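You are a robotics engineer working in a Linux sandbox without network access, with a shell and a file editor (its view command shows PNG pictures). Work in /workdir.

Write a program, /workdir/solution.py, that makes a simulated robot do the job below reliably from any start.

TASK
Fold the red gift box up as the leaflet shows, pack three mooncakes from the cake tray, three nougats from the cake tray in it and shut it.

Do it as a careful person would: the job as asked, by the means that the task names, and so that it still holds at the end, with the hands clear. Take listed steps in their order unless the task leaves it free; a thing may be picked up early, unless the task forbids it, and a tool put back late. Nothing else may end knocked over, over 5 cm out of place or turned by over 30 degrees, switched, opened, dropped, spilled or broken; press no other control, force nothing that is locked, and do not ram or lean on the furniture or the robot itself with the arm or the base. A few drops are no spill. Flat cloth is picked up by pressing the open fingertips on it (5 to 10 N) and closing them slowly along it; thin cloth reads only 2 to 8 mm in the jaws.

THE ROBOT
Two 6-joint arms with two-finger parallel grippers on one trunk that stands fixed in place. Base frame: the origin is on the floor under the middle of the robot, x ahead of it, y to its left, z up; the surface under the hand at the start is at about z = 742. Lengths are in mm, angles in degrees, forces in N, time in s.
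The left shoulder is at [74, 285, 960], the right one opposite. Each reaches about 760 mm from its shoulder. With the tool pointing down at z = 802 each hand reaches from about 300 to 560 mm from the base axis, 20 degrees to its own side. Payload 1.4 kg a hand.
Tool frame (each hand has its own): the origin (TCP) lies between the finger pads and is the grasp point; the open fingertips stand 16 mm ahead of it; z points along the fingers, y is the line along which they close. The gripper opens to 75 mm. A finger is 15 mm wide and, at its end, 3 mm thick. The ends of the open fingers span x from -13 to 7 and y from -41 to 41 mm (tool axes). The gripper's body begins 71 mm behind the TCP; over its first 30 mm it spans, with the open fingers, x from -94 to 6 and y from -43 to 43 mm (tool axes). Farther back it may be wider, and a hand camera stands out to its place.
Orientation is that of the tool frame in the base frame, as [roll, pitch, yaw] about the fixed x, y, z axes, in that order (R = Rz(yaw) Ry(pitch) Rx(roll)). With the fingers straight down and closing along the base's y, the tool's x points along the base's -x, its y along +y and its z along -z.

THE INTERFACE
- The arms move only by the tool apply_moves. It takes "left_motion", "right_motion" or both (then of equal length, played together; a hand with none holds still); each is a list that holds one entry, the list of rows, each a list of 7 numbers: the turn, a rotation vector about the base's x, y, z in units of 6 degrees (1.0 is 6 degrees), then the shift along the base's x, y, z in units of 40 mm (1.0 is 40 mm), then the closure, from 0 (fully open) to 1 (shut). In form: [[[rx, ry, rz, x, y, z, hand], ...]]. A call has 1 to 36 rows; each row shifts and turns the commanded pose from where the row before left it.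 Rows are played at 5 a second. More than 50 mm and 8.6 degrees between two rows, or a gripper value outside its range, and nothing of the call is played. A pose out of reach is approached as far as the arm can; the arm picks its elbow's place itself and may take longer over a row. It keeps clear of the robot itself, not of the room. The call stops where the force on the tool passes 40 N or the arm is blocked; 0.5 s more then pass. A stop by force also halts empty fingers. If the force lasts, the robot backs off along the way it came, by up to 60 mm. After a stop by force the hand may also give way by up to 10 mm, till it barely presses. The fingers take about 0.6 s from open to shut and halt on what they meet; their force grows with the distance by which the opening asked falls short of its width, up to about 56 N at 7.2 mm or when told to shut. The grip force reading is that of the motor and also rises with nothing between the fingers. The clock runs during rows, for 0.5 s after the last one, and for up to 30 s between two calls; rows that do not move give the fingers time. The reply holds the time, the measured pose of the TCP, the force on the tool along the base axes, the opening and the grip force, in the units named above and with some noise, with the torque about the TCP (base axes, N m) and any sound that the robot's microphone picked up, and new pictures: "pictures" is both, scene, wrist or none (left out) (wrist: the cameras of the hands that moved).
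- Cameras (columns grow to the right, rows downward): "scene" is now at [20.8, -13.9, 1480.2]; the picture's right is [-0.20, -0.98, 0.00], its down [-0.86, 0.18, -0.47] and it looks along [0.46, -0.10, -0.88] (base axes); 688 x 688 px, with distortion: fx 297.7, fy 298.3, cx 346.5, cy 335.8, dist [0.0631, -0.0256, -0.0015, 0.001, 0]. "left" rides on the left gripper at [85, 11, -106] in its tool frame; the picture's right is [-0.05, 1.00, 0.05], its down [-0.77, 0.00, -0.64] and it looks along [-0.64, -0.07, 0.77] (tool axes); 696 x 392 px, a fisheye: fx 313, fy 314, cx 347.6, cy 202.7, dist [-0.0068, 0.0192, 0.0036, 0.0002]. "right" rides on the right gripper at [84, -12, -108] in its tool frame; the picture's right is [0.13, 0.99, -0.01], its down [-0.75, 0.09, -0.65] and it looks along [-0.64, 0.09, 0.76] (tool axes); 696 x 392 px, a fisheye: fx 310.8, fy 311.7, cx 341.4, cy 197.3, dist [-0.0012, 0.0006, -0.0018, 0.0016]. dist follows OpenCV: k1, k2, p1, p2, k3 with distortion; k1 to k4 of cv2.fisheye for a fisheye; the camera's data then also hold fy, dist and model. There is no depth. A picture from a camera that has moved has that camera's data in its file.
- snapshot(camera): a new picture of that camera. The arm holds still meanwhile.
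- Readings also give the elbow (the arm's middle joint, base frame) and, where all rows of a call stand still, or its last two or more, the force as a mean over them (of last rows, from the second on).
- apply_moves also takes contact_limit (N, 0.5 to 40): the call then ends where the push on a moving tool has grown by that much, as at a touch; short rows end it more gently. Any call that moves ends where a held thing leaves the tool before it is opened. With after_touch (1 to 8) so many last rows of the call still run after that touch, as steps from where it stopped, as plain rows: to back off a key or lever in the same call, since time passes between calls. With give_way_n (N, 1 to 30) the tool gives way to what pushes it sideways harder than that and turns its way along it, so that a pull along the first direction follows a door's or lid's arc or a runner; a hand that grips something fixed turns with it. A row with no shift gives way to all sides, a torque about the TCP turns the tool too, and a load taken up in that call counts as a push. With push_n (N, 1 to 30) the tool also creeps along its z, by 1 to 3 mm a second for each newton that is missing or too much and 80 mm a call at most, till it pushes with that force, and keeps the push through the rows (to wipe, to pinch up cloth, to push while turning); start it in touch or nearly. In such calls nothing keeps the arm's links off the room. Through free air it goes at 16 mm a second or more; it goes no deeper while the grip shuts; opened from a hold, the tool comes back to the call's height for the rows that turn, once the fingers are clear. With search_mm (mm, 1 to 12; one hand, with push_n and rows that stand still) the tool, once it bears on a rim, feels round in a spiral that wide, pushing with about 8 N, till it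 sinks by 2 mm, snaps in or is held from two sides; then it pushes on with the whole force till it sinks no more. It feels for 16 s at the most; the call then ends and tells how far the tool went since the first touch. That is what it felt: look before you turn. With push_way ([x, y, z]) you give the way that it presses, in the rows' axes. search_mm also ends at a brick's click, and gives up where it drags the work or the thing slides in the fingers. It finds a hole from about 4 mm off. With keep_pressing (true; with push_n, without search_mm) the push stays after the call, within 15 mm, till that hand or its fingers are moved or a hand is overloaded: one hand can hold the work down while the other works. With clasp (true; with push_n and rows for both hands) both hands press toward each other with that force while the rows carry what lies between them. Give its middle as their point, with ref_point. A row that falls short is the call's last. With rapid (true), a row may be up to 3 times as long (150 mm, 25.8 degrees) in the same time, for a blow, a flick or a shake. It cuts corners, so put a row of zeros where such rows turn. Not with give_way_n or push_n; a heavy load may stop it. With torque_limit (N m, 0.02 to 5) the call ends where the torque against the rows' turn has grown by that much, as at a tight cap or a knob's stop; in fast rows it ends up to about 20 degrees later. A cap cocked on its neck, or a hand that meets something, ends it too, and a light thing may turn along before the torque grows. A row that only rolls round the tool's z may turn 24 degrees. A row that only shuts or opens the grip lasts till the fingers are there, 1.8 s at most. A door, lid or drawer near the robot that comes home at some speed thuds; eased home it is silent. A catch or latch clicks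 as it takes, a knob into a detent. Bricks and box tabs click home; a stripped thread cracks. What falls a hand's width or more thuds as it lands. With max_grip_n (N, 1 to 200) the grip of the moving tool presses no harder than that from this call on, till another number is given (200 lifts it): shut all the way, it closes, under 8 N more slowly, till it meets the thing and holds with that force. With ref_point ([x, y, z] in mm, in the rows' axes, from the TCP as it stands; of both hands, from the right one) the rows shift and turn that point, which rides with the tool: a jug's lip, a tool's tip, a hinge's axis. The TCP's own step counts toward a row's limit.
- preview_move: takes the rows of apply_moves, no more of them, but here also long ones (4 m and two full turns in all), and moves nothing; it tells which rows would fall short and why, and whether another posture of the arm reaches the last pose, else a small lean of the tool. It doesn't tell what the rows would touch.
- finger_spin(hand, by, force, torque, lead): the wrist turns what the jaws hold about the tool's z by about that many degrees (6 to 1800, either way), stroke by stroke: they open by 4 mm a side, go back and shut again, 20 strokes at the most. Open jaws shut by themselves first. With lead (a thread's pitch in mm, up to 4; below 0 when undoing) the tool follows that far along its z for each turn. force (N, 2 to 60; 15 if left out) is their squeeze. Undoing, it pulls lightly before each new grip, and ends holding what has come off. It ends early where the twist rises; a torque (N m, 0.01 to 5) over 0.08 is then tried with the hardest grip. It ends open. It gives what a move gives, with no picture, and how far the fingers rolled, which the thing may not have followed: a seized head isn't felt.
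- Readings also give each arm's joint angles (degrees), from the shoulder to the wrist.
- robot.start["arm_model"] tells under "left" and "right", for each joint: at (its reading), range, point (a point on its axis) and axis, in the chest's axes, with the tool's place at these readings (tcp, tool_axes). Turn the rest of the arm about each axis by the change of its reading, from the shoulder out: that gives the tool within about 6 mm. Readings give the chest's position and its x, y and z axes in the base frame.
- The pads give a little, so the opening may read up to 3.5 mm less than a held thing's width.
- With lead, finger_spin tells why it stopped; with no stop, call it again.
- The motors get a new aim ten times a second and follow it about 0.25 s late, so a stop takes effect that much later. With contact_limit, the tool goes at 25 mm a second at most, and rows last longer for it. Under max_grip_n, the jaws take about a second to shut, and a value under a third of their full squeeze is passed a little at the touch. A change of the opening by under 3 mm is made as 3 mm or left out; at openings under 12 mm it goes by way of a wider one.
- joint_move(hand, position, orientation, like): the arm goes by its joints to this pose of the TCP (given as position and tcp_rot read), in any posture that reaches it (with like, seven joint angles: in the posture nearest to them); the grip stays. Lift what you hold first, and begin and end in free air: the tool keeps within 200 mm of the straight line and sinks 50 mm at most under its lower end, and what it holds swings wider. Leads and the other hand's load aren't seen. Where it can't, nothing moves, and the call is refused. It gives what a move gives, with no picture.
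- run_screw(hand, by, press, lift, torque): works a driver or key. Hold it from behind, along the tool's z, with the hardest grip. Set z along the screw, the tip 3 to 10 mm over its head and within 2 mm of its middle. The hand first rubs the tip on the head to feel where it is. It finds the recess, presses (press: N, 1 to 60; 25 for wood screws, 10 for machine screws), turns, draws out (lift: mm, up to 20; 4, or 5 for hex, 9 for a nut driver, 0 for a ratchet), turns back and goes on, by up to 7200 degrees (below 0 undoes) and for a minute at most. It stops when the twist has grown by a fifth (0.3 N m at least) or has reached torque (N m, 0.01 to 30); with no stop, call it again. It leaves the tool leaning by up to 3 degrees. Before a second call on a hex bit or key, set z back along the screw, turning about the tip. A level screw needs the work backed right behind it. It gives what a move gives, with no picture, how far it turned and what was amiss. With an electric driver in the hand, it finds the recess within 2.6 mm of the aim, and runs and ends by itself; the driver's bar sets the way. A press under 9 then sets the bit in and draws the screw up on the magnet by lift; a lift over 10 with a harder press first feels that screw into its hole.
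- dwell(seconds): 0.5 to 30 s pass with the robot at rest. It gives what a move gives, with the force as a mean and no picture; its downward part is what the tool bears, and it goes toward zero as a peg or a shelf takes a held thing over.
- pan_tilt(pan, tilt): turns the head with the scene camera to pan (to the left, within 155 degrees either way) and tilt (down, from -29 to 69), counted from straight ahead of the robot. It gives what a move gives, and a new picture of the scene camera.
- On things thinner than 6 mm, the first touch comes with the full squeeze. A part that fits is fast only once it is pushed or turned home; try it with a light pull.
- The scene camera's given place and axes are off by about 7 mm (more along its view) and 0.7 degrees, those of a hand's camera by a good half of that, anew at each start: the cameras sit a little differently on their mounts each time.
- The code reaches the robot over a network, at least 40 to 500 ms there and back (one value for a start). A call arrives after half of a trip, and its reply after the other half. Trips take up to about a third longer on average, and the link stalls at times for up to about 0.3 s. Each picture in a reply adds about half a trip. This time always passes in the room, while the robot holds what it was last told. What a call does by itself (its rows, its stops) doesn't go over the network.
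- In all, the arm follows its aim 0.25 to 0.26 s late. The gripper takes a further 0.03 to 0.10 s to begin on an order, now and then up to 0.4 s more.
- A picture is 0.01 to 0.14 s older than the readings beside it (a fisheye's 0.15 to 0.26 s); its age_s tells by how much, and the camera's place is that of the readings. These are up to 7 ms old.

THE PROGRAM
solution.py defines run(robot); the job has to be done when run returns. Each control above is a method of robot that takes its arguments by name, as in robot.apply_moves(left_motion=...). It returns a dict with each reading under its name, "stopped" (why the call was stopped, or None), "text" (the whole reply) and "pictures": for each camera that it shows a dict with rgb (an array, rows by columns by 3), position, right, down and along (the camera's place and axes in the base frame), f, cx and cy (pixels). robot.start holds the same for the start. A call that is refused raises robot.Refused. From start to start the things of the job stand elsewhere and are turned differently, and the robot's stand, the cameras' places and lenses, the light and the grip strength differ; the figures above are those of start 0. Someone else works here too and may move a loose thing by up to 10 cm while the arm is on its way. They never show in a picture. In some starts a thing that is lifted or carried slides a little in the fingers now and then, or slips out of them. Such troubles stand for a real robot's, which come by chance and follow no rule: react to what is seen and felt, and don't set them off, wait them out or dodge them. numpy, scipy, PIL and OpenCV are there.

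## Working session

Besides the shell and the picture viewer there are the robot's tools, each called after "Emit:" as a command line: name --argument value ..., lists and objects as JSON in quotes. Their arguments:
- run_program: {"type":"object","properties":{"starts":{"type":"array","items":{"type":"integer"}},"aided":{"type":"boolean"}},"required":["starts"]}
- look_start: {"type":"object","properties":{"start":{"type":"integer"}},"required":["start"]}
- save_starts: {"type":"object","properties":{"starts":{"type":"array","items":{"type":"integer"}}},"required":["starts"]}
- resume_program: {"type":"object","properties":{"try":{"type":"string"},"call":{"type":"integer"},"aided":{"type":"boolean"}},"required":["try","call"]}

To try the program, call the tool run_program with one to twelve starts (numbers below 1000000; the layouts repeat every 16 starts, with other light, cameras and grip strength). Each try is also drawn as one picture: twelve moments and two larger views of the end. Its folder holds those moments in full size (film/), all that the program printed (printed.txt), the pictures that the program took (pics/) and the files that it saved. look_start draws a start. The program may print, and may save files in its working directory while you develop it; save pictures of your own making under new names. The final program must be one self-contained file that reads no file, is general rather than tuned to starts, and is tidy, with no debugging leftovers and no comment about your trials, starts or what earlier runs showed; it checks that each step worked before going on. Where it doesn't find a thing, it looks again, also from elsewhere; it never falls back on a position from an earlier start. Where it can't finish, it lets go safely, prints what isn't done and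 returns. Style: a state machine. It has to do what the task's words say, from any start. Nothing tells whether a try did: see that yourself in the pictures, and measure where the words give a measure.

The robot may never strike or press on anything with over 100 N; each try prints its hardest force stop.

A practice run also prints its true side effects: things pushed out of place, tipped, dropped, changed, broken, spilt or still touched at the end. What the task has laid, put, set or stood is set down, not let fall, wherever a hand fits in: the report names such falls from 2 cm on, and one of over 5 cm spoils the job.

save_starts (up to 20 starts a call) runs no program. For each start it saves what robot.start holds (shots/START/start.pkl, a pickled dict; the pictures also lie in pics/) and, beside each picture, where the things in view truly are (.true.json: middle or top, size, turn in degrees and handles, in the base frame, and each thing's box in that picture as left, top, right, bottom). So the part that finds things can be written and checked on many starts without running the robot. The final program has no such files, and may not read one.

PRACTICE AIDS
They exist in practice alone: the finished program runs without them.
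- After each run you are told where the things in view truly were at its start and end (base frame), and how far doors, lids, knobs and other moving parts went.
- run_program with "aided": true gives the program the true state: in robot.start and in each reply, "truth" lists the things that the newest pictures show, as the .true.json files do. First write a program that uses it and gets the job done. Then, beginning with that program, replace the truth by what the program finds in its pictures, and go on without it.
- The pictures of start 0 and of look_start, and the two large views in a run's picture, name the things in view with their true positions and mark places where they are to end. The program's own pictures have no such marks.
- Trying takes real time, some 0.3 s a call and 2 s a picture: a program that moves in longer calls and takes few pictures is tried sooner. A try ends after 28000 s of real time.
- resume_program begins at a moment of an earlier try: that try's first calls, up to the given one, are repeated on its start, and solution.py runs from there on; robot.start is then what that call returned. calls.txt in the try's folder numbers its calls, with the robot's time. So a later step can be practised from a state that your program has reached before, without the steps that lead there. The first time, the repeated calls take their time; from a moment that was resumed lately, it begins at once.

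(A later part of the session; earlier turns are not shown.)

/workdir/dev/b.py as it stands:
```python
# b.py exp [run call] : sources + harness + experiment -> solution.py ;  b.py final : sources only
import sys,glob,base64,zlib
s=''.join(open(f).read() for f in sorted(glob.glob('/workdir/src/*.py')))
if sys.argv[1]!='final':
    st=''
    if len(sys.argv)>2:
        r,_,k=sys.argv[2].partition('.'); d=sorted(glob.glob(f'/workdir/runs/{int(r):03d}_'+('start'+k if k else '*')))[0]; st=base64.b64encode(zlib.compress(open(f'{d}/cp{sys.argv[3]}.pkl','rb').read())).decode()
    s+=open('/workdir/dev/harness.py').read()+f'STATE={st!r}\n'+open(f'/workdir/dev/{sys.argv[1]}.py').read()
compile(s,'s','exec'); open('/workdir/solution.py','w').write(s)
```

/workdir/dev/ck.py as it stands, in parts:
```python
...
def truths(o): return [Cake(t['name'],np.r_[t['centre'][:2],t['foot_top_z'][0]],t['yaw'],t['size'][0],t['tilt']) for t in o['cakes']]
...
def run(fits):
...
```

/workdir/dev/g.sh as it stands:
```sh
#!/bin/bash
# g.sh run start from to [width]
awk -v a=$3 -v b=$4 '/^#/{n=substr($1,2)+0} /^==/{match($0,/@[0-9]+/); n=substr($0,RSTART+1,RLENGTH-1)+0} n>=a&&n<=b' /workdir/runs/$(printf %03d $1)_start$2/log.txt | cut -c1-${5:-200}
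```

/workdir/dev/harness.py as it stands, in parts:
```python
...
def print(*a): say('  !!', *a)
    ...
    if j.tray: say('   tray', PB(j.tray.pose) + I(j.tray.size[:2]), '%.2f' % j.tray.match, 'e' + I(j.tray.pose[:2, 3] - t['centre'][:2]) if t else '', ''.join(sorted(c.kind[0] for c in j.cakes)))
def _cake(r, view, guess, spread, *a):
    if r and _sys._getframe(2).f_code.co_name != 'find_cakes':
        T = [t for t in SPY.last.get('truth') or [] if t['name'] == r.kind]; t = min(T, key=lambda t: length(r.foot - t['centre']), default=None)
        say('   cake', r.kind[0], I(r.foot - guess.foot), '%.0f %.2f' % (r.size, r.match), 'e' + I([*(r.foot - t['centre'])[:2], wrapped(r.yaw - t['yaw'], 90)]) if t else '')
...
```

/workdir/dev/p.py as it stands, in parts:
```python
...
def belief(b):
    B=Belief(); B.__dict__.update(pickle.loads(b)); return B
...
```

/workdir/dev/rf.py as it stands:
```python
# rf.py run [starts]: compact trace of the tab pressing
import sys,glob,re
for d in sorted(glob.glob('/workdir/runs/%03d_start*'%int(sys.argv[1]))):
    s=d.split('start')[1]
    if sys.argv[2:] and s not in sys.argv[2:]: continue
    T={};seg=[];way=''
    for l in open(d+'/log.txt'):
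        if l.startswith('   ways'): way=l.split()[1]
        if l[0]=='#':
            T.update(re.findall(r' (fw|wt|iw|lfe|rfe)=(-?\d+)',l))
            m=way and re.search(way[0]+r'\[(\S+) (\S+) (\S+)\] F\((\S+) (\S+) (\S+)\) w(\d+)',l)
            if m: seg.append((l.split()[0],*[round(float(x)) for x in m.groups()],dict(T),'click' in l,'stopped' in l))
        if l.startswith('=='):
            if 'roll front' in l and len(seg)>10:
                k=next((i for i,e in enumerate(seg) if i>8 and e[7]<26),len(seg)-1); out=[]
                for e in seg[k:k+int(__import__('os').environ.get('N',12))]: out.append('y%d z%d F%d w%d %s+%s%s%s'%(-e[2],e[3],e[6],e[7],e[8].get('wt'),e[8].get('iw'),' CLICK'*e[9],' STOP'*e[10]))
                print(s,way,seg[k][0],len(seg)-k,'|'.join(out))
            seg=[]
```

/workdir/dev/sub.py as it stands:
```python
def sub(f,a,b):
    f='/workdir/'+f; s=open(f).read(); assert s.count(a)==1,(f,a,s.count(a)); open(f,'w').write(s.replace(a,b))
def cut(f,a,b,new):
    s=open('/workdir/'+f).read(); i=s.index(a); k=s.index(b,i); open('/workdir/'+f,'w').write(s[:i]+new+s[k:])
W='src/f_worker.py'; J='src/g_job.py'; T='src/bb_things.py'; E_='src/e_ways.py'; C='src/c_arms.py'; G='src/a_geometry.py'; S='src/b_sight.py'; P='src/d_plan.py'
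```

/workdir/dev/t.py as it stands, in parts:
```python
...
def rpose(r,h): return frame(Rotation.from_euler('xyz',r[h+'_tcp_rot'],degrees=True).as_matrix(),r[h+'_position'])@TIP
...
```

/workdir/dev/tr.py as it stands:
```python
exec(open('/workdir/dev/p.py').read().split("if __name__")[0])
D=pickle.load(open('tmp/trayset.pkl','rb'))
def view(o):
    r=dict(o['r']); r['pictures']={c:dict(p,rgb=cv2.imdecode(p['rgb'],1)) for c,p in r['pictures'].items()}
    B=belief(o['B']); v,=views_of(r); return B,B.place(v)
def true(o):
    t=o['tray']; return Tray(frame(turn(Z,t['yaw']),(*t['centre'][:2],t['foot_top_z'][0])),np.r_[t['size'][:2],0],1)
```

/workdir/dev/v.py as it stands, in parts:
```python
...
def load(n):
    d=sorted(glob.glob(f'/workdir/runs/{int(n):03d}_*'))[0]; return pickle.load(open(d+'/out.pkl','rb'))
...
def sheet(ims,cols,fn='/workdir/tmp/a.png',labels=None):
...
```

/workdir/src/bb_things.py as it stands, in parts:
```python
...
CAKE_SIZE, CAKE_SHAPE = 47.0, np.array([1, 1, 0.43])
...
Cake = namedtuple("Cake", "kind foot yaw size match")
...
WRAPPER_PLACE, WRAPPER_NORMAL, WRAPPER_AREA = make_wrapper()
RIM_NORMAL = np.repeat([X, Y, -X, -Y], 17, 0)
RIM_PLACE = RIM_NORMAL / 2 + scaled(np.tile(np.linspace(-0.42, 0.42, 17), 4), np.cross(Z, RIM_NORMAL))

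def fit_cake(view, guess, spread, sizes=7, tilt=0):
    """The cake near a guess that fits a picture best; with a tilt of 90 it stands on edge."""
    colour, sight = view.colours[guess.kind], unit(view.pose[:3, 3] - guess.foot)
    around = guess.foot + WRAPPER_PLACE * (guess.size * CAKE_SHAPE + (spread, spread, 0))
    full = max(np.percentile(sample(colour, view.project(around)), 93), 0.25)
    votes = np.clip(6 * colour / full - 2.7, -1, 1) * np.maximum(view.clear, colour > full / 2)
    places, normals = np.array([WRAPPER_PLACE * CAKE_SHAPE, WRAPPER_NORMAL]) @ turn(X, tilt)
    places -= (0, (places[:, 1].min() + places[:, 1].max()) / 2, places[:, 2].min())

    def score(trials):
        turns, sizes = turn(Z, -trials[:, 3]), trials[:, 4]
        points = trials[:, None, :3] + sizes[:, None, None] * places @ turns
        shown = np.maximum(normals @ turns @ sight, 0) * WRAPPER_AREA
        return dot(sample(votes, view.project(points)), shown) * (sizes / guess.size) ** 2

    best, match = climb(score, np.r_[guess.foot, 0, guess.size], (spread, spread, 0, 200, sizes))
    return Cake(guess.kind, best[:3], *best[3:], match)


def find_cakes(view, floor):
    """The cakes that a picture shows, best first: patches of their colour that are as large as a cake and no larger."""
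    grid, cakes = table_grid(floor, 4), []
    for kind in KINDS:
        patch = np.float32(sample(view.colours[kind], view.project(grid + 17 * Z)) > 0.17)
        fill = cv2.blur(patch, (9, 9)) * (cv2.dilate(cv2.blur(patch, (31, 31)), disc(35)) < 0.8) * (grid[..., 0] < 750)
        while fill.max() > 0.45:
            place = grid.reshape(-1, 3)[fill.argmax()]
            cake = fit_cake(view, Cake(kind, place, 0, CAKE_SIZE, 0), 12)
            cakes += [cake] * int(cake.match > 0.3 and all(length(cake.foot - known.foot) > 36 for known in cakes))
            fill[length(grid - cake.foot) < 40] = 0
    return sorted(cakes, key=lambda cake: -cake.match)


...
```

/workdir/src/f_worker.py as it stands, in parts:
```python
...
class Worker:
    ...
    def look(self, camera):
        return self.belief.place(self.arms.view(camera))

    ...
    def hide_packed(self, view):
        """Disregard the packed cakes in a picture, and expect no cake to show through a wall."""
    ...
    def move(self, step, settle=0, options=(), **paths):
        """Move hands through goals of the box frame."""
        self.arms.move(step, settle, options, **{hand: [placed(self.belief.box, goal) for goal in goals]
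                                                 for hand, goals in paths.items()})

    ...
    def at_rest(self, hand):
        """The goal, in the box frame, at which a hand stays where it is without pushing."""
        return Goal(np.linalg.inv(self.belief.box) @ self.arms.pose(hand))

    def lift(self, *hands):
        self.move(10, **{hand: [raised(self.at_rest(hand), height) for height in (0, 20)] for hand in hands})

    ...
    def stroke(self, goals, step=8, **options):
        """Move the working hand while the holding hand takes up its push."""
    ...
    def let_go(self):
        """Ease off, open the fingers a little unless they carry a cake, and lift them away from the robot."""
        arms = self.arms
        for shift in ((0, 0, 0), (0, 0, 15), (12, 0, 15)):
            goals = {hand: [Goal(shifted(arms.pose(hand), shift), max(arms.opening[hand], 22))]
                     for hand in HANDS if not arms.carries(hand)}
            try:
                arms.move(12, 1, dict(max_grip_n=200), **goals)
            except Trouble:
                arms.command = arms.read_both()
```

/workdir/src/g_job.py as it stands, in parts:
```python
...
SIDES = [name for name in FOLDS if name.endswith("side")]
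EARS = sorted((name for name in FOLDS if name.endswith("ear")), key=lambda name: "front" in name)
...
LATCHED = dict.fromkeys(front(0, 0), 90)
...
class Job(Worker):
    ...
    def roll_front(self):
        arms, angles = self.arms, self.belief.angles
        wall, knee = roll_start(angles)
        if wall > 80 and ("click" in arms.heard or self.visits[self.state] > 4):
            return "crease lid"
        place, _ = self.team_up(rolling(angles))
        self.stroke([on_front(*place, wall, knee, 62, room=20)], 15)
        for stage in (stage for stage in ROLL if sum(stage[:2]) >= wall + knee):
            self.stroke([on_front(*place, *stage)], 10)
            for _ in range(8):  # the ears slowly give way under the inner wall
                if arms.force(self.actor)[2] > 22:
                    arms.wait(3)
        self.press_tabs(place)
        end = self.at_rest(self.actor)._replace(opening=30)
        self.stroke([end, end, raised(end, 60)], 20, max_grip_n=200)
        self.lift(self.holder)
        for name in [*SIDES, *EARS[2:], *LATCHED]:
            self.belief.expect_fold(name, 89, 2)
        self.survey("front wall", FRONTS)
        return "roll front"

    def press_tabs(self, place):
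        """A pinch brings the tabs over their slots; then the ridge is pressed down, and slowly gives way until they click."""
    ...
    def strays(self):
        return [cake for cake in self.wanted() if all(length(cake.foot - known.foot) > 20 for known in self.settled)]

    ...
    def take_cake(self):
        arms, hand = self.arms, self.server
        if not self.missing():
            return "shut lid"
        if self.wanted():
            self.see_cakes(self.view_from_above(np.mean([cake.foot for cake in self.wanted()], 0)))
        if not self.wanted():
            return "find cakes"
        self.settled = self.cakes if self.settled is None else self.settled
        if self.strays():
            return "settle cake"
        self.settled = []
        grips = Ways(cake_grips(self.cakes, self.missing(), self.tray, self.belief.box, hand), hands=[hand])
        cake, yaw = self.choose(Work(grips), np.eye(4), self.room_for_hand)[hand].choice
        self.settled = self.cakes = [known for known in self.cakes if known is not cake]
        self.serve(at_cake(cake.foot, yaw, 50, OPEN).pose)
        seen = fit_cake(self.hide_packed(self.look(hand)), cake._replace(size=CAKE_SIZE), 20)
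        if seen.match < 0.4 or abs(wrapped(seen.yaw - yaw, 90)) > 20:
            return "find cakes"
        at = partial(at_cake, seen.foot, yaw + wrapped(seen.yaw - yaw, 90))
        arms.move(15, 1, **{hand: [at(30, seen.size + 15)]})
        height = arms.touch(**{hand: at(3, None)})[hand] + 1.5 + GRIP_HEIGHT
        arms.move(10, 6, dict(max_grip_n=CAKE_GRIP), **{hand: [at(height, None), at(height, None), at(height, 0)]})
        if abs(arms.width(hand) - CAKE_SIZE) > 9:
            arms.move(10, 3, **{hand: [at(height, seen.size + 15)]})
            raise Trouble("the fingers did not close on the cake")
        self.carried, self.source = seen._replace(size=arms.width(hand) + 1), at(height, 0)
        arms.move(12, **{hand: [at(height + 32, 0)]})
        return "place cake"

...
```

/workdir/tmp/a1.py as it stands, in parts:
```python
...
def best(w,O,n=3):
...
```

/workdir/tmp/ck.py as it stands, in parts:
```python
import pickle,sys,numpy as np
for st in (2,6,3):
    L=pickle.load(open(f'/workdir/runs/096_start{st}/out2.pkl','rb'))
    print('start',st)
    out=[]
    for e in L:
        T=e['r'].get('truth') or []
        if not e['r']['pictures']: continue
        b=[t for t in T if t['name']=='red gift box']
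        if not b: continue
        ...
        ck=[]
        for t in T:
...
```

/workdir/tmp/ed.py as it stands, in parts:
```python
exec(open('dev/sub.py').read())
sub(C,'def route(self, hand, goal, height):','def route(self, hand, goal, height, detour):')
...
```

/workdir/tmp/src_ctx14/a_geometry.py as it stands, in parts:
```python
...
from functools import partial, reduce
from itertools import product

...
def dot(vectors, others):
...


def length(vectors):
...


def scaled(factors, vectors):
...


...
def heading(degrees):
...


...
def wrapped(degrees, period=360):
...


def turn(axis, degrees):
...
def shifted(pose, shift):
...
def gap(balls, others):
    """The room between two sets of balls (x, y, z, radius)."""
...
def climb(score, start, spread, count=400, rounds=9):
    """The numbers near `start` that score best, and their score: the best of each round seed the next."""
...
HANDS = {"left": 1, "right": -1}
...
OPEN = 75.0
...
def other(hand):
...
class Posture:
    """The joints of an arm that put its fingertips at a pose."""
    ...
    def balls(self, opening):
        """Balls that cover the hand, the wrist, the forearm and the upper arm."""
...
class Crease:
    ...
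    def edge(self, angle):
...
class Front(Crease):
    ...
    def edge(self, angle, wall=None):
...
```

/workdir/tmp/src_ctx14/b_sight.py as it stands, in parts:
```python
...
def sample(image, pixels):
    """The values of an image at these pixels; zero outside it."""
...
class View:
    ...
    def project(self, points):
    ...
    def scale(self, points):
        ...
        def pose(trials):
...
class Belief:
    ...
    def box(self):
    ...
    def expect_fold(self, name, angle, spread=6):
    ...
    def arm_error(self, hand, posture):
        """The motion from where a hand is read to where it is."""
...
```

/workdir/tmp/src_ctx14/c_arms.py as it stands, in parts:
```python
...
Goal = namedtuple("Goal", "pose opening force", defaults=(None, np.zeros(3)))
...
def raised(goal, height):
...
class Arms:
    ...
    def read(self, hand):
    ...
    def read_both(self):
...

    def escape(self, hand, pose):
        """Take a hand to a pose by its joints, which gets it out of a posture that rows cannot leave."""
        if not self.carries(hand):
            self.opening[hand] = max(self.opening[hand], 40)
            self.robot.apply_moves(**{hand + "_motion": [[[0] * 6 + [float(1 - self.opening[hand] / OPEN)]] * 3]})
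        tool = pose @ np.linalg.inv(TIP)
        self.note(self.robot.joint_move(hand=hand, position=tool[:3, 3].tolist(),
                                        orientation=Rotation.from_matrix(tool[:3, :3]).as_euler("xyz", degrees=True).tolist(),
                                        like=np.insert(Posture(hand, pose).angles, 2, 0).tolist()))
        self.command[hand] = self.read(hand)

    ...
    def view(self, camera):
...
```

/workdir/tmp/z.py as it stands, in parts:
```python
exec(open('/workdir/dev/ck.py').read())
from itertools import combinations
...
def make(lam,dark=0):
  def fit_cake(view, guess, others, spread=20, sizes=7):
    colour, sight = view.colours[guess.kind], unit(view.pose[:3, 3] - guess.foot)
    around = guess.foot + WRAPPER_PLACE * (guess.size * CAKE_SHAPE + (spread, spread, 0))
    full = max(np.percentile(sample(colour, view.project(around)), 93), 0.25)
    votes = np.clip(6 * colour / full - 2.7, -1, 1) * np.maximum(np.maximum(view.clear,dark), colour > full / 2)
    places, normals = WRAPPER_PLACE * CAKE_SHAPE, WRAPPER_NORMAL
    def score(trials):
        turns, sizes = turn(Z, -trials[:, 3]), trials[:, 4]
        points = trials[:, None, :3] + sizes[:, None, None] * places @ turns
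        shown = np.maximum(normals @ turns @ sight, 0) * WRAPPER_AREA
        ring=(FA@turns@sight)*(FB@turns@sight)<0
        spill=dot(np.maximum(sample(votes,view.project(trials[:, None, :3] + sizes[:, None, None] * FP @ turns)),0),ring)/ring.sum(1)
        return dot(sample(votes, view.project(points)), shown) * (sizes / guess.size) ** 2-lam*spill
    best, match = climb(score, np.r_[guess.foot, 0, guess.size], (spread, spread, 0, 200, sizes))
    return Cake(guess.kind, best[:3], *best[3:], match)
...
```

View /workdir/tmp/a.png

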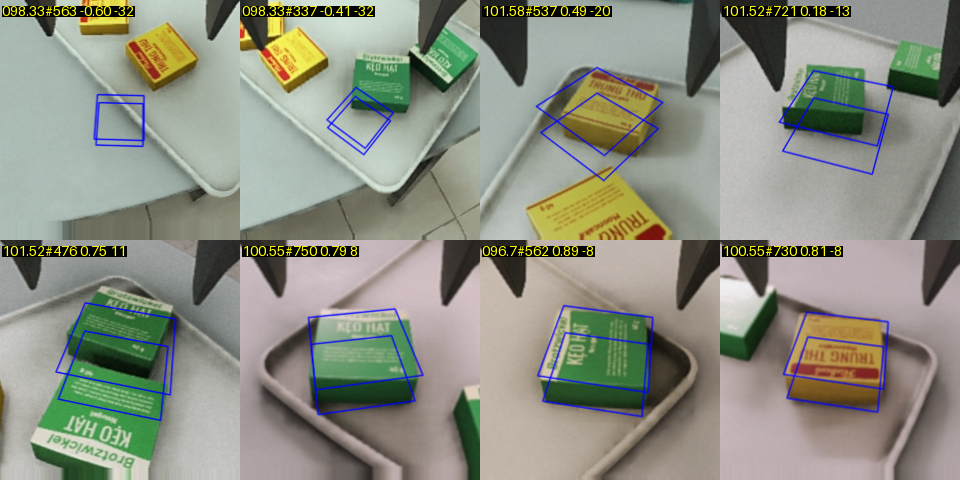

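```bash
cd /workdir && cat > tmp/y.py <<'E'
exec(open('/workdir/dev/ck.py').read())
ims=[]
for tag in ('101.58#537','101.52#476','100.51#583','100.55#730'):
    o=[o for o in D if o['tag']==tag][0]; B,v=view(o); tip=(B.arm_error('right',v.postures['right'])@v.postures['right'].pose)[:3,3]
    t=min(truths(o),key=lambda c:length(c.foot-tip)); u=tuple(v.project(t.foot+10*Z)); colour=v.colours[t.kind]
    around = t.foot + WRAPPER_PLACE * (47 * CAKE_SHAPE + (20, 20, 0))
    full = max(np.percentile(sample(colour, v.project(around)), 93), 0.25); print(tag,full)
    votes = np.clip(6 * colour / full - 2.7, -1, 1) * np.maximum(v.clear, colour > full / 2)
    for im in (np.array(v.picture['rgb']),np.repeat(np.uint8(votes*120+128)[...,None],3,2)): ims.append(cv2.getRectSubPix(im,(220,220),u)[::-1,::-1])
sheet(ims,4)
E
python tmp/y.py
```

```text
101.58#537 0.42872933
101.52#476 0.6938071
100.51#583 0.65022224
100.55#730 0.41937348
```

View /workdir/tmp/a.png

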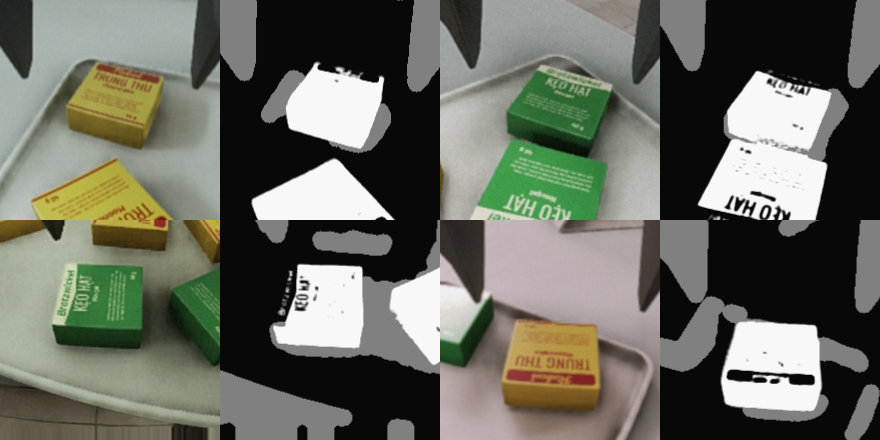

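```bash
cd /workdir && sed -i 's/others, spread=20/others, spread=32/; s/^res=run.*/res=run([make(0,1),make(.6,1),make(1.2,1)]); show(res,1,8,lambda r:-max(abs(wrapped(r[2][1].yaw-r[1].yaw,90)),1.5*abs(r[2][1].size-r[1].size)))/' tmp/z.py && time python tmp/z.py
```

```text
0 258 pos [10.4 21.  31.6 44.9] yaw [ 1.1  3.2 17.  29.2] 5 size [-10.   -3.1  -1.    0.9   9.4] m [-15.3  62.2  69.9  81. ]
1 258 pos [10.3 20.  30.6 44.9] yaw [ 1.3  3.5 11.3 28.5] 3 size [-10.   -2.8  -0.6   1.2  10. ] m [-25.9  60.7  68.7  79.6]
2 258 pos [10.3 20.1 30.  44.9] yaw [ 1.3  3.4  7.  28.6] 2 size [-10.   -2.5  -0.5   1.4  10. ] m [-36.5  58.2  68.   78.9]
real	1m20.150s
user	1m18.229s
sys	0m5.528s
```

View /workdir/tmp/a.png

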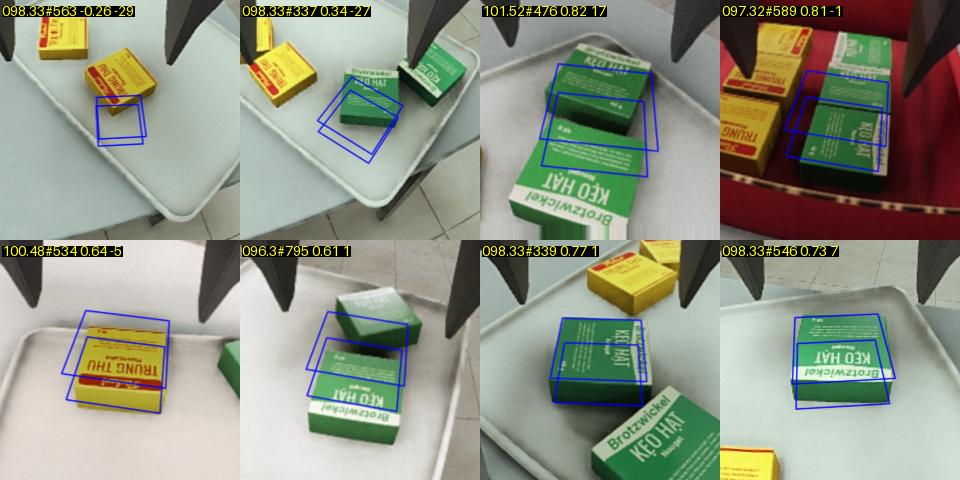

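```bash
cd /workdir && cat > tmp/e.py <<'E'
exec(open('dev/sub.py').read())
sub(T,'''RIM_NORMAL = np.repeat''','''EDGE_FACES = np.repeat([pair for pair in combinations((X, Y, Z, -X, -Y, -Z), 2) if not dot(*pair)], 6, 0)
EDGE_PLACE = (EDGE_FACES.sum(1) + Z) / 2 + scaled(np.tile(np.linspace(-0.4, 0.4, 6), 12), np.cross(*EDGE_FACES.swapaxes(0, 1)))
RIM_NORMAL = np.repeat''')
cut(T,'    places, normals = np.array([WRAPPER','    best, match = climb(score, np.r_[guess.foot','''    halo = EDGE_PLACE * CAKE_SHAPE + (2 + 2 / view.scale(guess.foot)) / guess.size * EDGE_FACES.sum(1)
    places, halo, normals, faces = (part @ turn(X, tilt) for part in (WRAPPER_PLACE * CAKE_SHAPE, halo, WRAPPER_NORMAL, EDGE_FACES))
    foot = (0, (places[:, 1].min() + places[:, 1].max()) / 2, places[:, 2].min())

    def score(trials):
        turns, sizes = turn(Z, -trials[:, 3]), trials[:, 4]
        on, beside = (sample(votes, view.project(trials[:, None, :3] + sizes[:, None, None] * (part - foot) @ turns))
                      for part in (places, halo))
        shown = np.maximum(normals @ turns @ sight, 0) * WRAPPER_AREA
        outline = (faces[:, 0] @ turns @ sight) * (faces[:, 1] @ turns @ sight) < 0
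        return dot(on, shown) * (sizes / guess.size) ** 2 - spill * dot(np.maximum(beside, 0), outline) / outline.sum(1)

''')
sub(T,'''def fit_cake(view, guess, spread, sizes=7, tilt=0):
    """The cake near a guess that fits a picture best; with a tilt of 90 it stands on edge."""''','''def fit_cake(view, guess, spread, sizes=7, tilt=0, spill=0):
    """The cake near a guess that fits a picture best. With a tilt of 90 it stands on edge; `spill` weighs colour outside it."""''')
E
python tmp/e.py; grep -n "^from itertools" src/*.py; sed -i 's/^from itertools import product/from itertools import combinations, product/' src/a_geometry.py; grep -n "^def dot" -A2 src/a_geometry.py
cat > tmp/z.py <<'E'
exec(open('/workdir/dev/ck.py').read())
D[:]=[o for o in D if not o['tag'].startswith('097.32#6')]
if sys.argv[1]=='0':
    def f(v,g,o): v.clear[:]=1; return fit_cake(v,g,30,spill=1.2)
    run([f])
S=[o for o in pickle.load(open('tmp/trayset.pkl','rb')) if o['cam']=='scene' and o['state'] in('find tray','find cakes')][::3]
base=fit_cake
for name,data in (('above',[o for o in D if not o['close']][::2]),('scene',S)):
  for sp in ((0,),(.6,1.2))[int(sys.argv[1])]:
    fit_cake=partial(base,spill=sp); miss=false=bad=n=0; M=[]
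    for o in data:
        B,v=view(o); tc=np.array(o['tray']['centre']); T=[t for t in truths(o) if length(t.foot-tc)<150]
        C=[c for c in find_cakes(v,B.box[2,3]+3) if length(c.foot-tc)<170]; n+=len(T)
        miss+=sum(all(length(c.foot-t.foot)>35 for c in C) for t in T)
        for c in C:
            t=min(T,key=lambda t:length(c.foot-t.foot),default=None)
            if t is None or length(c.foot-t.foot)>35: false+=1
            else: bad+=abs(wrapped(c.yaw-t.yaw,90))>12; M.append(c.match)
    print(name,sp,'n',n,'miss',miss,'false',false,'badyaw',bad,np.percentile(M,[2,10,50])*100,flush=True)
E
(OMP_NUM_THREADS=1 python tmp/z.py 0 & OMP_NUM_THREADS=1 python tmp/z.py 1; wait)
```

```text
src/a_geometry.py:11:from itertools import product
30:def dot(vectors, others):
31-    return (vectors * others).sum(-1)
32-
above 0.6 n 522 miss 14 false 0 badyaw 10 [37.5 59.9 78. ]
0 258 pos [10.4 19.9 31.2 47. ] yaw [ 1.4  3.8  6.9 31.6] 2 size [-10.   -2.7  -0.6   1.2   9.9] m [-35.4  60.4  68.7  79.3]
above 0 n 522 miss 14 false 5 badyaw 14 [38.1 60.4 79. ]
scene 0 n 241 miss 0 false 0 badyaw 3 [55.2 62.5 75.5]
above 1.2 n 522 miss 14 false 0 badyaw 7 [37.3 59.3 77.8]
scene 0.6 n 241 miss 1 false 0 badyaw 2 [55.9 62.5 75.4]
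scene 1.2 n 241 miss 1 false 0 badyaw 2 [55.6 61.1 75.4]
```

```bash
cd /workdir && cat > tmp/e.py <<'E'
exec(open('dev/sub.py').read())
sub(T,'Cake(kind, place, 0, CAKE_SIZE, 0), 12)','Cake(kind, place, 0, CAKE_SIZE, 0), 12, spill=1.2)')
sub(J,'''        seen = fit_cake(self.hide_packed(self.look(hand)), cake._replace(size=CAKE_SIZE), 20)
''','''        view = self.look(hand)
        view.clear[:] = 1  # the open fingers hide nothing of the cake, so what is dark around it is shadow
        seen = fit_cake(self.hide_packed(view), cake._replace(size=CAKE_SIZE), 30, spill=1.2)
''')
sub(J,'known.foot) > 20 for known in self.settled','known.foot) > 30 for known in self.settled')
sub(C,'''    def escape(self, hand, pose):''','''    def part(self):
        """Step the hands sideways for as long as the arms are near each other."""
        for hand in [*HANDS] * 3:
            shifts = np.r_[[0 * Z], 12 * heading(np.arange(0, 360, 30))]
            postures = Posture(hand, shifted(self.read(hand), shifts))
            rooms = gap(postures.balls(OPEN), Posture(other(hand), self.read(other(hand))).balls(OPEN))
            if rooms[0] < 22:
                self.command[hand] = self.read(hand)
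                with suppress(Trouble):
                    self.move(12, 1, **{hand: [Goal(shifted(self.pose(hand), shifts[rooms.argmax()] + 3 * Z))]})

    def escape(self, hand, pose):''')
sub(W,'''                arms.command = arms.read_both()
''','''                arms.command = arms.read_both()
                arms.part()
''')
E
python tmp/e.py; cat > tmp/z.py <<'E'
import sys; sys.argv=['x']
exec(open('dev/p.py').read())
for run,n in (('101.53',407),('101.50',464),('100.55',508),('100.66',676)):
    r=[e for e in pickle.load(open('runs/%s_start%s/out2.pkl'%tuple(run.split('.')),'rb')) if e['n']==n][0]['r']; P={h:rpose(r,h) for h in HANDS}; o=[]
    for hand in [*HANDS]*3:
        shifts = np.r_[[0 * Z], 12 * heading(np.arange(0, 360, 30))]
        rooms = gap(Posture(hand, shifted(P[hand], shifts)).balls(OPEN), Posture(other(hand), P[other(hand)]).balls(OPEN))
        if rooms[0]<22: P[hand]=shifted(P[hand],shifts[rooms.argmax()]+3*Z); o.append((hand[0],round(rooms[0]),shifts[rooms.argmax()][:2].round().tolist(),round(Posture(hand,P[hand]).margin)))
    print(run,o)
E
python tmp/z.py; bash dev/g.sh 101 61 322 339 100 | tail -16;  bash dev/g.sh 101 61 362 379 100 | tail -18; N=60 python dev/rf.py 101 | cut -c1-220 | head -20
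```

```text
101.53 [('l', 3, [-10.0, 6.0], 11), ('r', 16, [6.0, -10.0], 53)]
101.50 [('l', 11, [-6.0, 10.0], 22), ('r', 20, [-0.0, -12.0], 32)]
100.55 [('l', -3, [-10.0, 6.0], 19), ('r', 5, [6.0, -10.0], 32), ('l', 14, [-10.0, 6.0], 20), ('r', 22, [6.0, -10.0], 33)]
100.66 [('l', -9, [10.0, 6.0], 41), ('r', 2, [-10.0, -6.0], 58), ('l', 12, [10.0, 6.0], 40)]
#326 l[-38.7 64.8 -1.8] F(-0 -1 20) w0 r[-53.6 -83.2 25.4] F(-8 0 11) w8 rgb=(365,-16,747,-6,0) wt=6
#327 l[-37.5 63.4 -1.9] F(1 -3 17) w0 r[-50.9 -86.0 24.6] F(-12 -2 19) w8 rgb=(366,-17,747,-5,0) iw=
#328 l[-37.4 62.6 -1.0] F(1 -3 19) w0 r[-49.7 -86.9 25.2] F(-14 -2 24) w8 rgb=(367,-18,748,-5,1) iw=
#329 l[-37.0 62.0 -0.8] F(1 -2 21) w0 r[-49.5 -87.9 24.0] F(-15 -2 25) w9 rgb=(367,-18,748,-4,1) wt=
#330 rgb=(368,-18,748,-4,0) iw=116 wt=63
#331 l[-36.6 62.0 -1.0] F(0 -2 17) w0 r[-48.5 -88.2 23.4] F(-10 0 25) w9 rgb=(368,-18,747,-4,0) wt=6
#332 rgb=(369,-18,748,-4,1) iw=115 wt=65
#333 l[-35.9 61.7 -0.5] F(1 -2 20) w0 r[-47.7 -89.3 22.9] F(-15 -2 28) w9 iw=114 wt=66
#334 rgb=(370,-19,748,-4,1) iw=112 wt=68
#335 l[-35.4 61.5 -0.3] F(1 -2 19) w0 r[-47.4 -90.0 22.7] F(-15 -0 30) w9 iw=110 wt=70
#336 rgb=(371,-19,748,-3,1) iw=106 wt=74
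#337 l[-34.8 61.4 -0.4] F(1 -4 20) w0 r[-47.3 -90.5 22.2] F(-15 -1 30) w9 iw=104 wt=76 ls=89
#338 !heard: click, click rgb=(372,-19,748,-3,0) iw=101 wt=80
#339 l[-33.7 55.6 3.0] F(0 -1 2) w0 r[-45.2 -93.5 29.0] F(2 -0 12) w30 !stopped in row 2 (left hand)
  !! roll front: stopped in row 2 (left hand): the force on the tool passed its limit at 40 N (the r
== roll front @339 t=862 cpu=121
#363 l[-39.5 70.1 -2.4] F(1 1 24) w0 r[-61.0 -108.3 52.4] F(3 -12 34) w54
#366 rgb=(371,-16,747,-3,0)
#371 rgb=(370,-16,747,-3,0)
#372 l[-39.8 66.0 1.7] F(0 0 4) w0 r[-63.5 -110.6 57.5] F(1 -3 14) w48 !stopped in row 1 (right hand
  !! roll front: stopped in row 1 (right hand): the force on the tool passed its limit at 48 N (the 
== roll front @372 t=953 cpu=125
#373 l[-38.3 58.6 5.8] F(2 -2 7) w21 r[-63.3 -109.8 57.2] F(3 -2 15) w48
#374 l[-40.8 61.6 16.5] F(1 -1 -0) w22 r[-62.2 -105.2 64.6] F(4 3 -1) w48 rgb=(366,-19,747,-4,0)
#375 l[-30.7 65.5 26.7] F(-1 0 -0) w22 r[-47.6 -99.6 72.8] F(-3 -1 0) w48
#376 l[-82.9 161.7 154.6] F(2 -1 -0) w75 r[-71.5 -156.0 150.8] F(2 1 1) w75
   sv 0.99 (365,-10,-2)e(-1,9,2,2) fw=89 wt=90(82) ls=87 lfe=80(90)
== recover @379 t=962 cpu=126
   slide (380,-90,-2)
50 r(75,-1)0 #313 16 y76 z23 F6 w22 51+106|y81 z22 F1 w17 53+113 STOP|y84 z25 F-2 w10 55+121|y84 z26 F0 w10 56+120|y84 z26 F3 w10 56+120|y84 z26 F0 w10 56+120|y84 z27 F0 w10 56+120|y84 z26 F5 w9 57+122|y85 z26 F6 w8 59+1
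50 r(55,-1)0 #394 15 y76 z27 F16 w24 35+114|y82 z22 F16 w12 49+125|y82 z24 F-2 w12 51+123|y83 z24 F0 w11 53+121|y83 z24 F-1 w11 54+121|y83 z24 F0 w11 54+121|y83 z25 F2 w11 54+121|y83 z26 F5 w11 55+120|y85 z27 F9 w8 58+12
52 r(75,-1)0 #296 16 y74 z25 F0 w24 44+110 STOP|y77 z21 F1 w16 48+119 STOP|y81 z23 F-2 w13 50+122|y82 z23 F-2 w9 56+122|y82 z25 F0 w9 59+120|y83 z25 F0 w9 59+120|y83 z25 F2 w9 60+120|y82 z25 F2 w9 60+120|y83 z25 F2 w9 60
53 r(55,-1)0 #314 21 y75 z23 F6 w22 51+107|y79 z21 F1 w14 51+119 STOP|y82 z23 F-3 w10 54+122|y83 z24 F-2 w10 56+121|y84 z24 F0 w10 57+121|y84 z24 F1 w10 57+120|y84 z24 F1 w10 58+120|y84 z24 F3 w9 58+120|y84 z24 F8 w9 59+
57 r(55,-1)0 #362 15 y76 z24 F1 w21 49+109 STOP|y78 z20 F1 w15 50+119 STOP|y82 z23 F-2 w10 56+121|y82 z24 F0 w10 57+121|y82 z24 F1 w9 58+120|y82 z24 F0 w9 58+120|y82 z25 F1 w9 58+120|y82 z24 F1 w9 58+120|y82 z25 F8 w9 59
58 r(55,-1)0 #309 15 y74 z24 F7 w22 56+102|y78 z23 F1 w17 57+108 STOP|y82 z24 F0 w11 58+118|y83 z24 F2 w10 58+120|y83 z25 F0 w10 58+120|y83 z25 F2 w10 58+120|y83 z25 F1 w10 58+120|y83 z25 F4 w10 58+120|y83 z25 F7 w10 58+
59 r(55,-1)0 #393 15 y75 z25 F12 w23 42+110|y78 z21 F0 w14 48+121 STOP|y81 z22 F-3 w12 52+122|y82 z24 F1 w11 53+122|y81 z24 F2 w11 53+121|y82 z24 F0 w11 53+121|y81 z24 F0 w11 53+121|y81 z24 F5 w10 54+123|y82 z24 F6 w9 58
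61 r(55,-1)0 #317 18 y74 z24 F3 w24 53+102|y78 z21 F2 w15 53+117|y82 z24 F-4 w8 58+122|y82 z25 F2 w8 59+121|y82 z25 F0 w8 59+120|y82 z26 F0 w8 59+120|y82 z26 F1 w8 59+120|y82 z26 F1 w8 59+120|y82 z26 F4 w8 59+120|y83 z25
63 r(55,-1)0 #309 19 y77 z22 F4 w21 54+105|y79 z22 F2 w16 54+114 STOP|y82 z23 F-1 w10 56+120|y82 z24 F0 w9 57+122|y82 z24 F1 w9 58+121|y81 z24 F2 w9 59+121|y81 z25 F1 w9 59+120|y80 z24 F4 w9 59+120|y80 z24 F6 w9 59+120|y
65 r(55,-1)0 #376 16 y76 z27 F13 w24 38+110|y79 z25 F13 w17 47+115|y81 z25 F0 w15 46+121|y83 z25 F0 w11 51+123|y83 z26 F0 w9 59+120|y84 z26 F1 w9 59+120|y83 z27 F0 w9 59+120|y84 z27 F0 w9 60+120|y83 z27 F2 w9 60+120|y83 
66 r(55,-1)0 #337 13 y75 z22 F3 w23 73+84|y79 z20 F4 w14 69+104|y82 z23 F0 w9 70+110|y83 z24 F0 w9 70+110|y83 z25 F-3 w9 70+110|y83 z25 F0 w9 70+110|y83 z25 F0 w9 70+110|y83 z25 F0 w9 70+110|y83 z25 F7 w9 70+110|y84 z24 
72 r(75,-1)0 #310 20 y74 z31 F19 w25 32+110|y76 z29 F19 w19 38+115|y78 z30 F7 w18 42+115|y80 z29 F6 w13 44+123|y82 z29 F3 w9 55+121|y82 z29 F4 w9 56+121|y82 z30 F5 w9 56+121|y82 z30 F6 w9 57+121|y82 z30 F7 w9 57+120|y82 
77 r(55,-1)0 #299 19 y74 z22 F6 w21 66+94|y78 z19 F4 w15 68+104|y82 z23 F-3 w9 67+113|y82 z24 F-1 w9 66+114|y82 z24 F-1 w9 66+114|y82 z24 F-2 w9 65+114|y82 z24 F-2 w9 65+115|y82 z24 F3 w9 65+115|y82 z24 F9 w9 65+115|y84 
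```

```bash
cd /workdir && bash dev/g.sh 101 61 343 347 160 | grep -v "^#"; cat > tmp/e.py <<'E'
exec(open('dev/sub.py').read())
sub(J,'''        self.press_tabs(place)
        end = self.at_rest(self.actor)._replace(opening=30)
        self.stroke([end, end, raised(end, 60)], 20, max_grip_n=200)
        self.lift(self.holder)
        for name in [*SIDES, *EARS[2:], *LATCHED]:
            self.belief.expect_fold(name, 89, 2)
''','''        self.press_tabs(place)
        for name in [*SIDES, *EARS[2:], *LATCHED]:
            self.belief.expect_fold(name, 89, 2)
        end = self.at_rest(self.actor)._replace(opening=30)
        self.stroke([end, end, raised(end, 60)], 20, max_grip_n=200)
        self.lift(self.holder)
''')
E
python tmp/e.py; python dev/b.py full && (python dev/fake.py 17 & python dev/fake.py 24; wait) 2>&1 | cut -c1-260 | tail -6
```

```text
   sv 0.82 (369,-9,-2)e(-2,9,2,1) fw=69(90) wt=33(81) iw=92(98) ls=76(89) lfe=81(90) rs=88(80)
== recover @346 t=870 cpu=122
   gl 0.66
   ways r(55,-1)0 l(-38,62)26
24 cpu 1 |fb EXC TypeError: _cake() got an unexpected keyword argument 'spill' run:2209 main:2203 until:2201 step:2076 find_tray:1763 g:2172 <lambda>:41 see_tray:1528 <lambda>:42 see_cakes:1518 find_cakes:772 g:2173|e
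17 cpu 1 |fb EXC TypeError: _cake() got an unexpected keyword argument 'spill' run:2209 main:2203 until:2201 step:2076 find_tray:1763 g:2172 <lambda>:41 see_tray:1528 <lambda>:42 see_cakes:1518 find_cakes:772 g:2173|e
```

```bash
cd /workdir && cat > tmp/e.py <<'E'
exec(open('dev/sub.py').read())
sub(J,'''        self.press_tabs(place)
        for name in [*SIDES, *EARS[2:], *LATCHED]:
            self.belief.expect_fold(name, 89, 2)
''','''        for name in [*SIDES, *EARS[2:], *LATCHED]:
            self.belief.expect_fold(name, 89, 2)
        self.press_tabs(place)
''')
sub('dev/harness.py','def _cake(r, view, guess, spread, *a):','def _cake(r, view, guess, spread, *a, **k):')
E
python tmp/e.py; grep -n "fit_cake\|fit_tray" dev/fake.py | cut -c1-200; python dev/b.py full && (python dev/fake.py 17 & python dev/fake.py 24; wait) 2>&1 | cut -c1-260 | tail -6
```

```text
43:_k=fit_cake; fit_cake=lambda v,g,*a:g._replace(match=1) if SPY.job.table else _k(v,g,*a)
17 cpu 1 |fb EXC TypeError: <lambda>() got an unexpected keyword argument 'spill' run:2209 main:2203 until:2201 step:2076 find_tray:1763 g:2172 <lambda>:41 see_tray:1528 <lambda>:42 see_cakes:1518 find_cakes:772 g:2172|e
24 cpu 1 |fb EXC TypeError: <lambda>() got an unexpected keyword argument 'spill' run:2209 main:2203 until:2201 step:2076 find_tray:1763 g:2172 <lambda>:41 see_tray:1528 <lambda>:42 see_cakes:1518 find_cakes:772 g:2172|e
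```

```bash
cd /workdir && sed -i 's/fit_cake=lambda v,g,\*a:g._replace(match=1) if SPY.job.table else _k(v,g,\*a)/fit_cake=lambda v,g,*a,**k:g._replace(match=1) if SPY.job.table else _k(v,g,*a,**k)/' dev/fake.py; python dev/b.py full && (python dev/fake.py 17 & python dev/fake.py 24; wait) 2>&1 | cut -c1-260 | tail -6; wc solution.py src/*.py
```

```text
17 cpu 75 |fb|ft|ct|rs slide (360,30,19)|rs slide (420,0,19)|te|te|te|te|rf slide (380,-60,19)|rf slide (380,-60,-15)|cl slide (420,60,15)|cl|cl slide (400,30,-15)|rb|fc......|sl|cb|cb|rt|rt|cl END done|e
24 cpu 110 |fb|ft|ct slide (380,60,5)|rs|rs|te|te|te|te|rf|rf slide (440,-30,15)|cl slide (420,-30,15)|cl|cl slide (400,30,0)|rb|fc......|sl|cb|cb|rt|rt|cl END done|e
  2214  13999 116932 solution.py
   369   2011  15287 src/a_geometry.py
   343   2151  18810 src/b_sight.py
   140   1077   8222 src/bb_things.py
   194   1172  10445 src/c_arms.py
    69    497   4322 src/d_plan.py
   278   2270  15891 src/e_ways.py
   330   2071  18274 src/f_worker.py
   398   1921  19448 src/g_job.py
  4335  27169 227631 total
```

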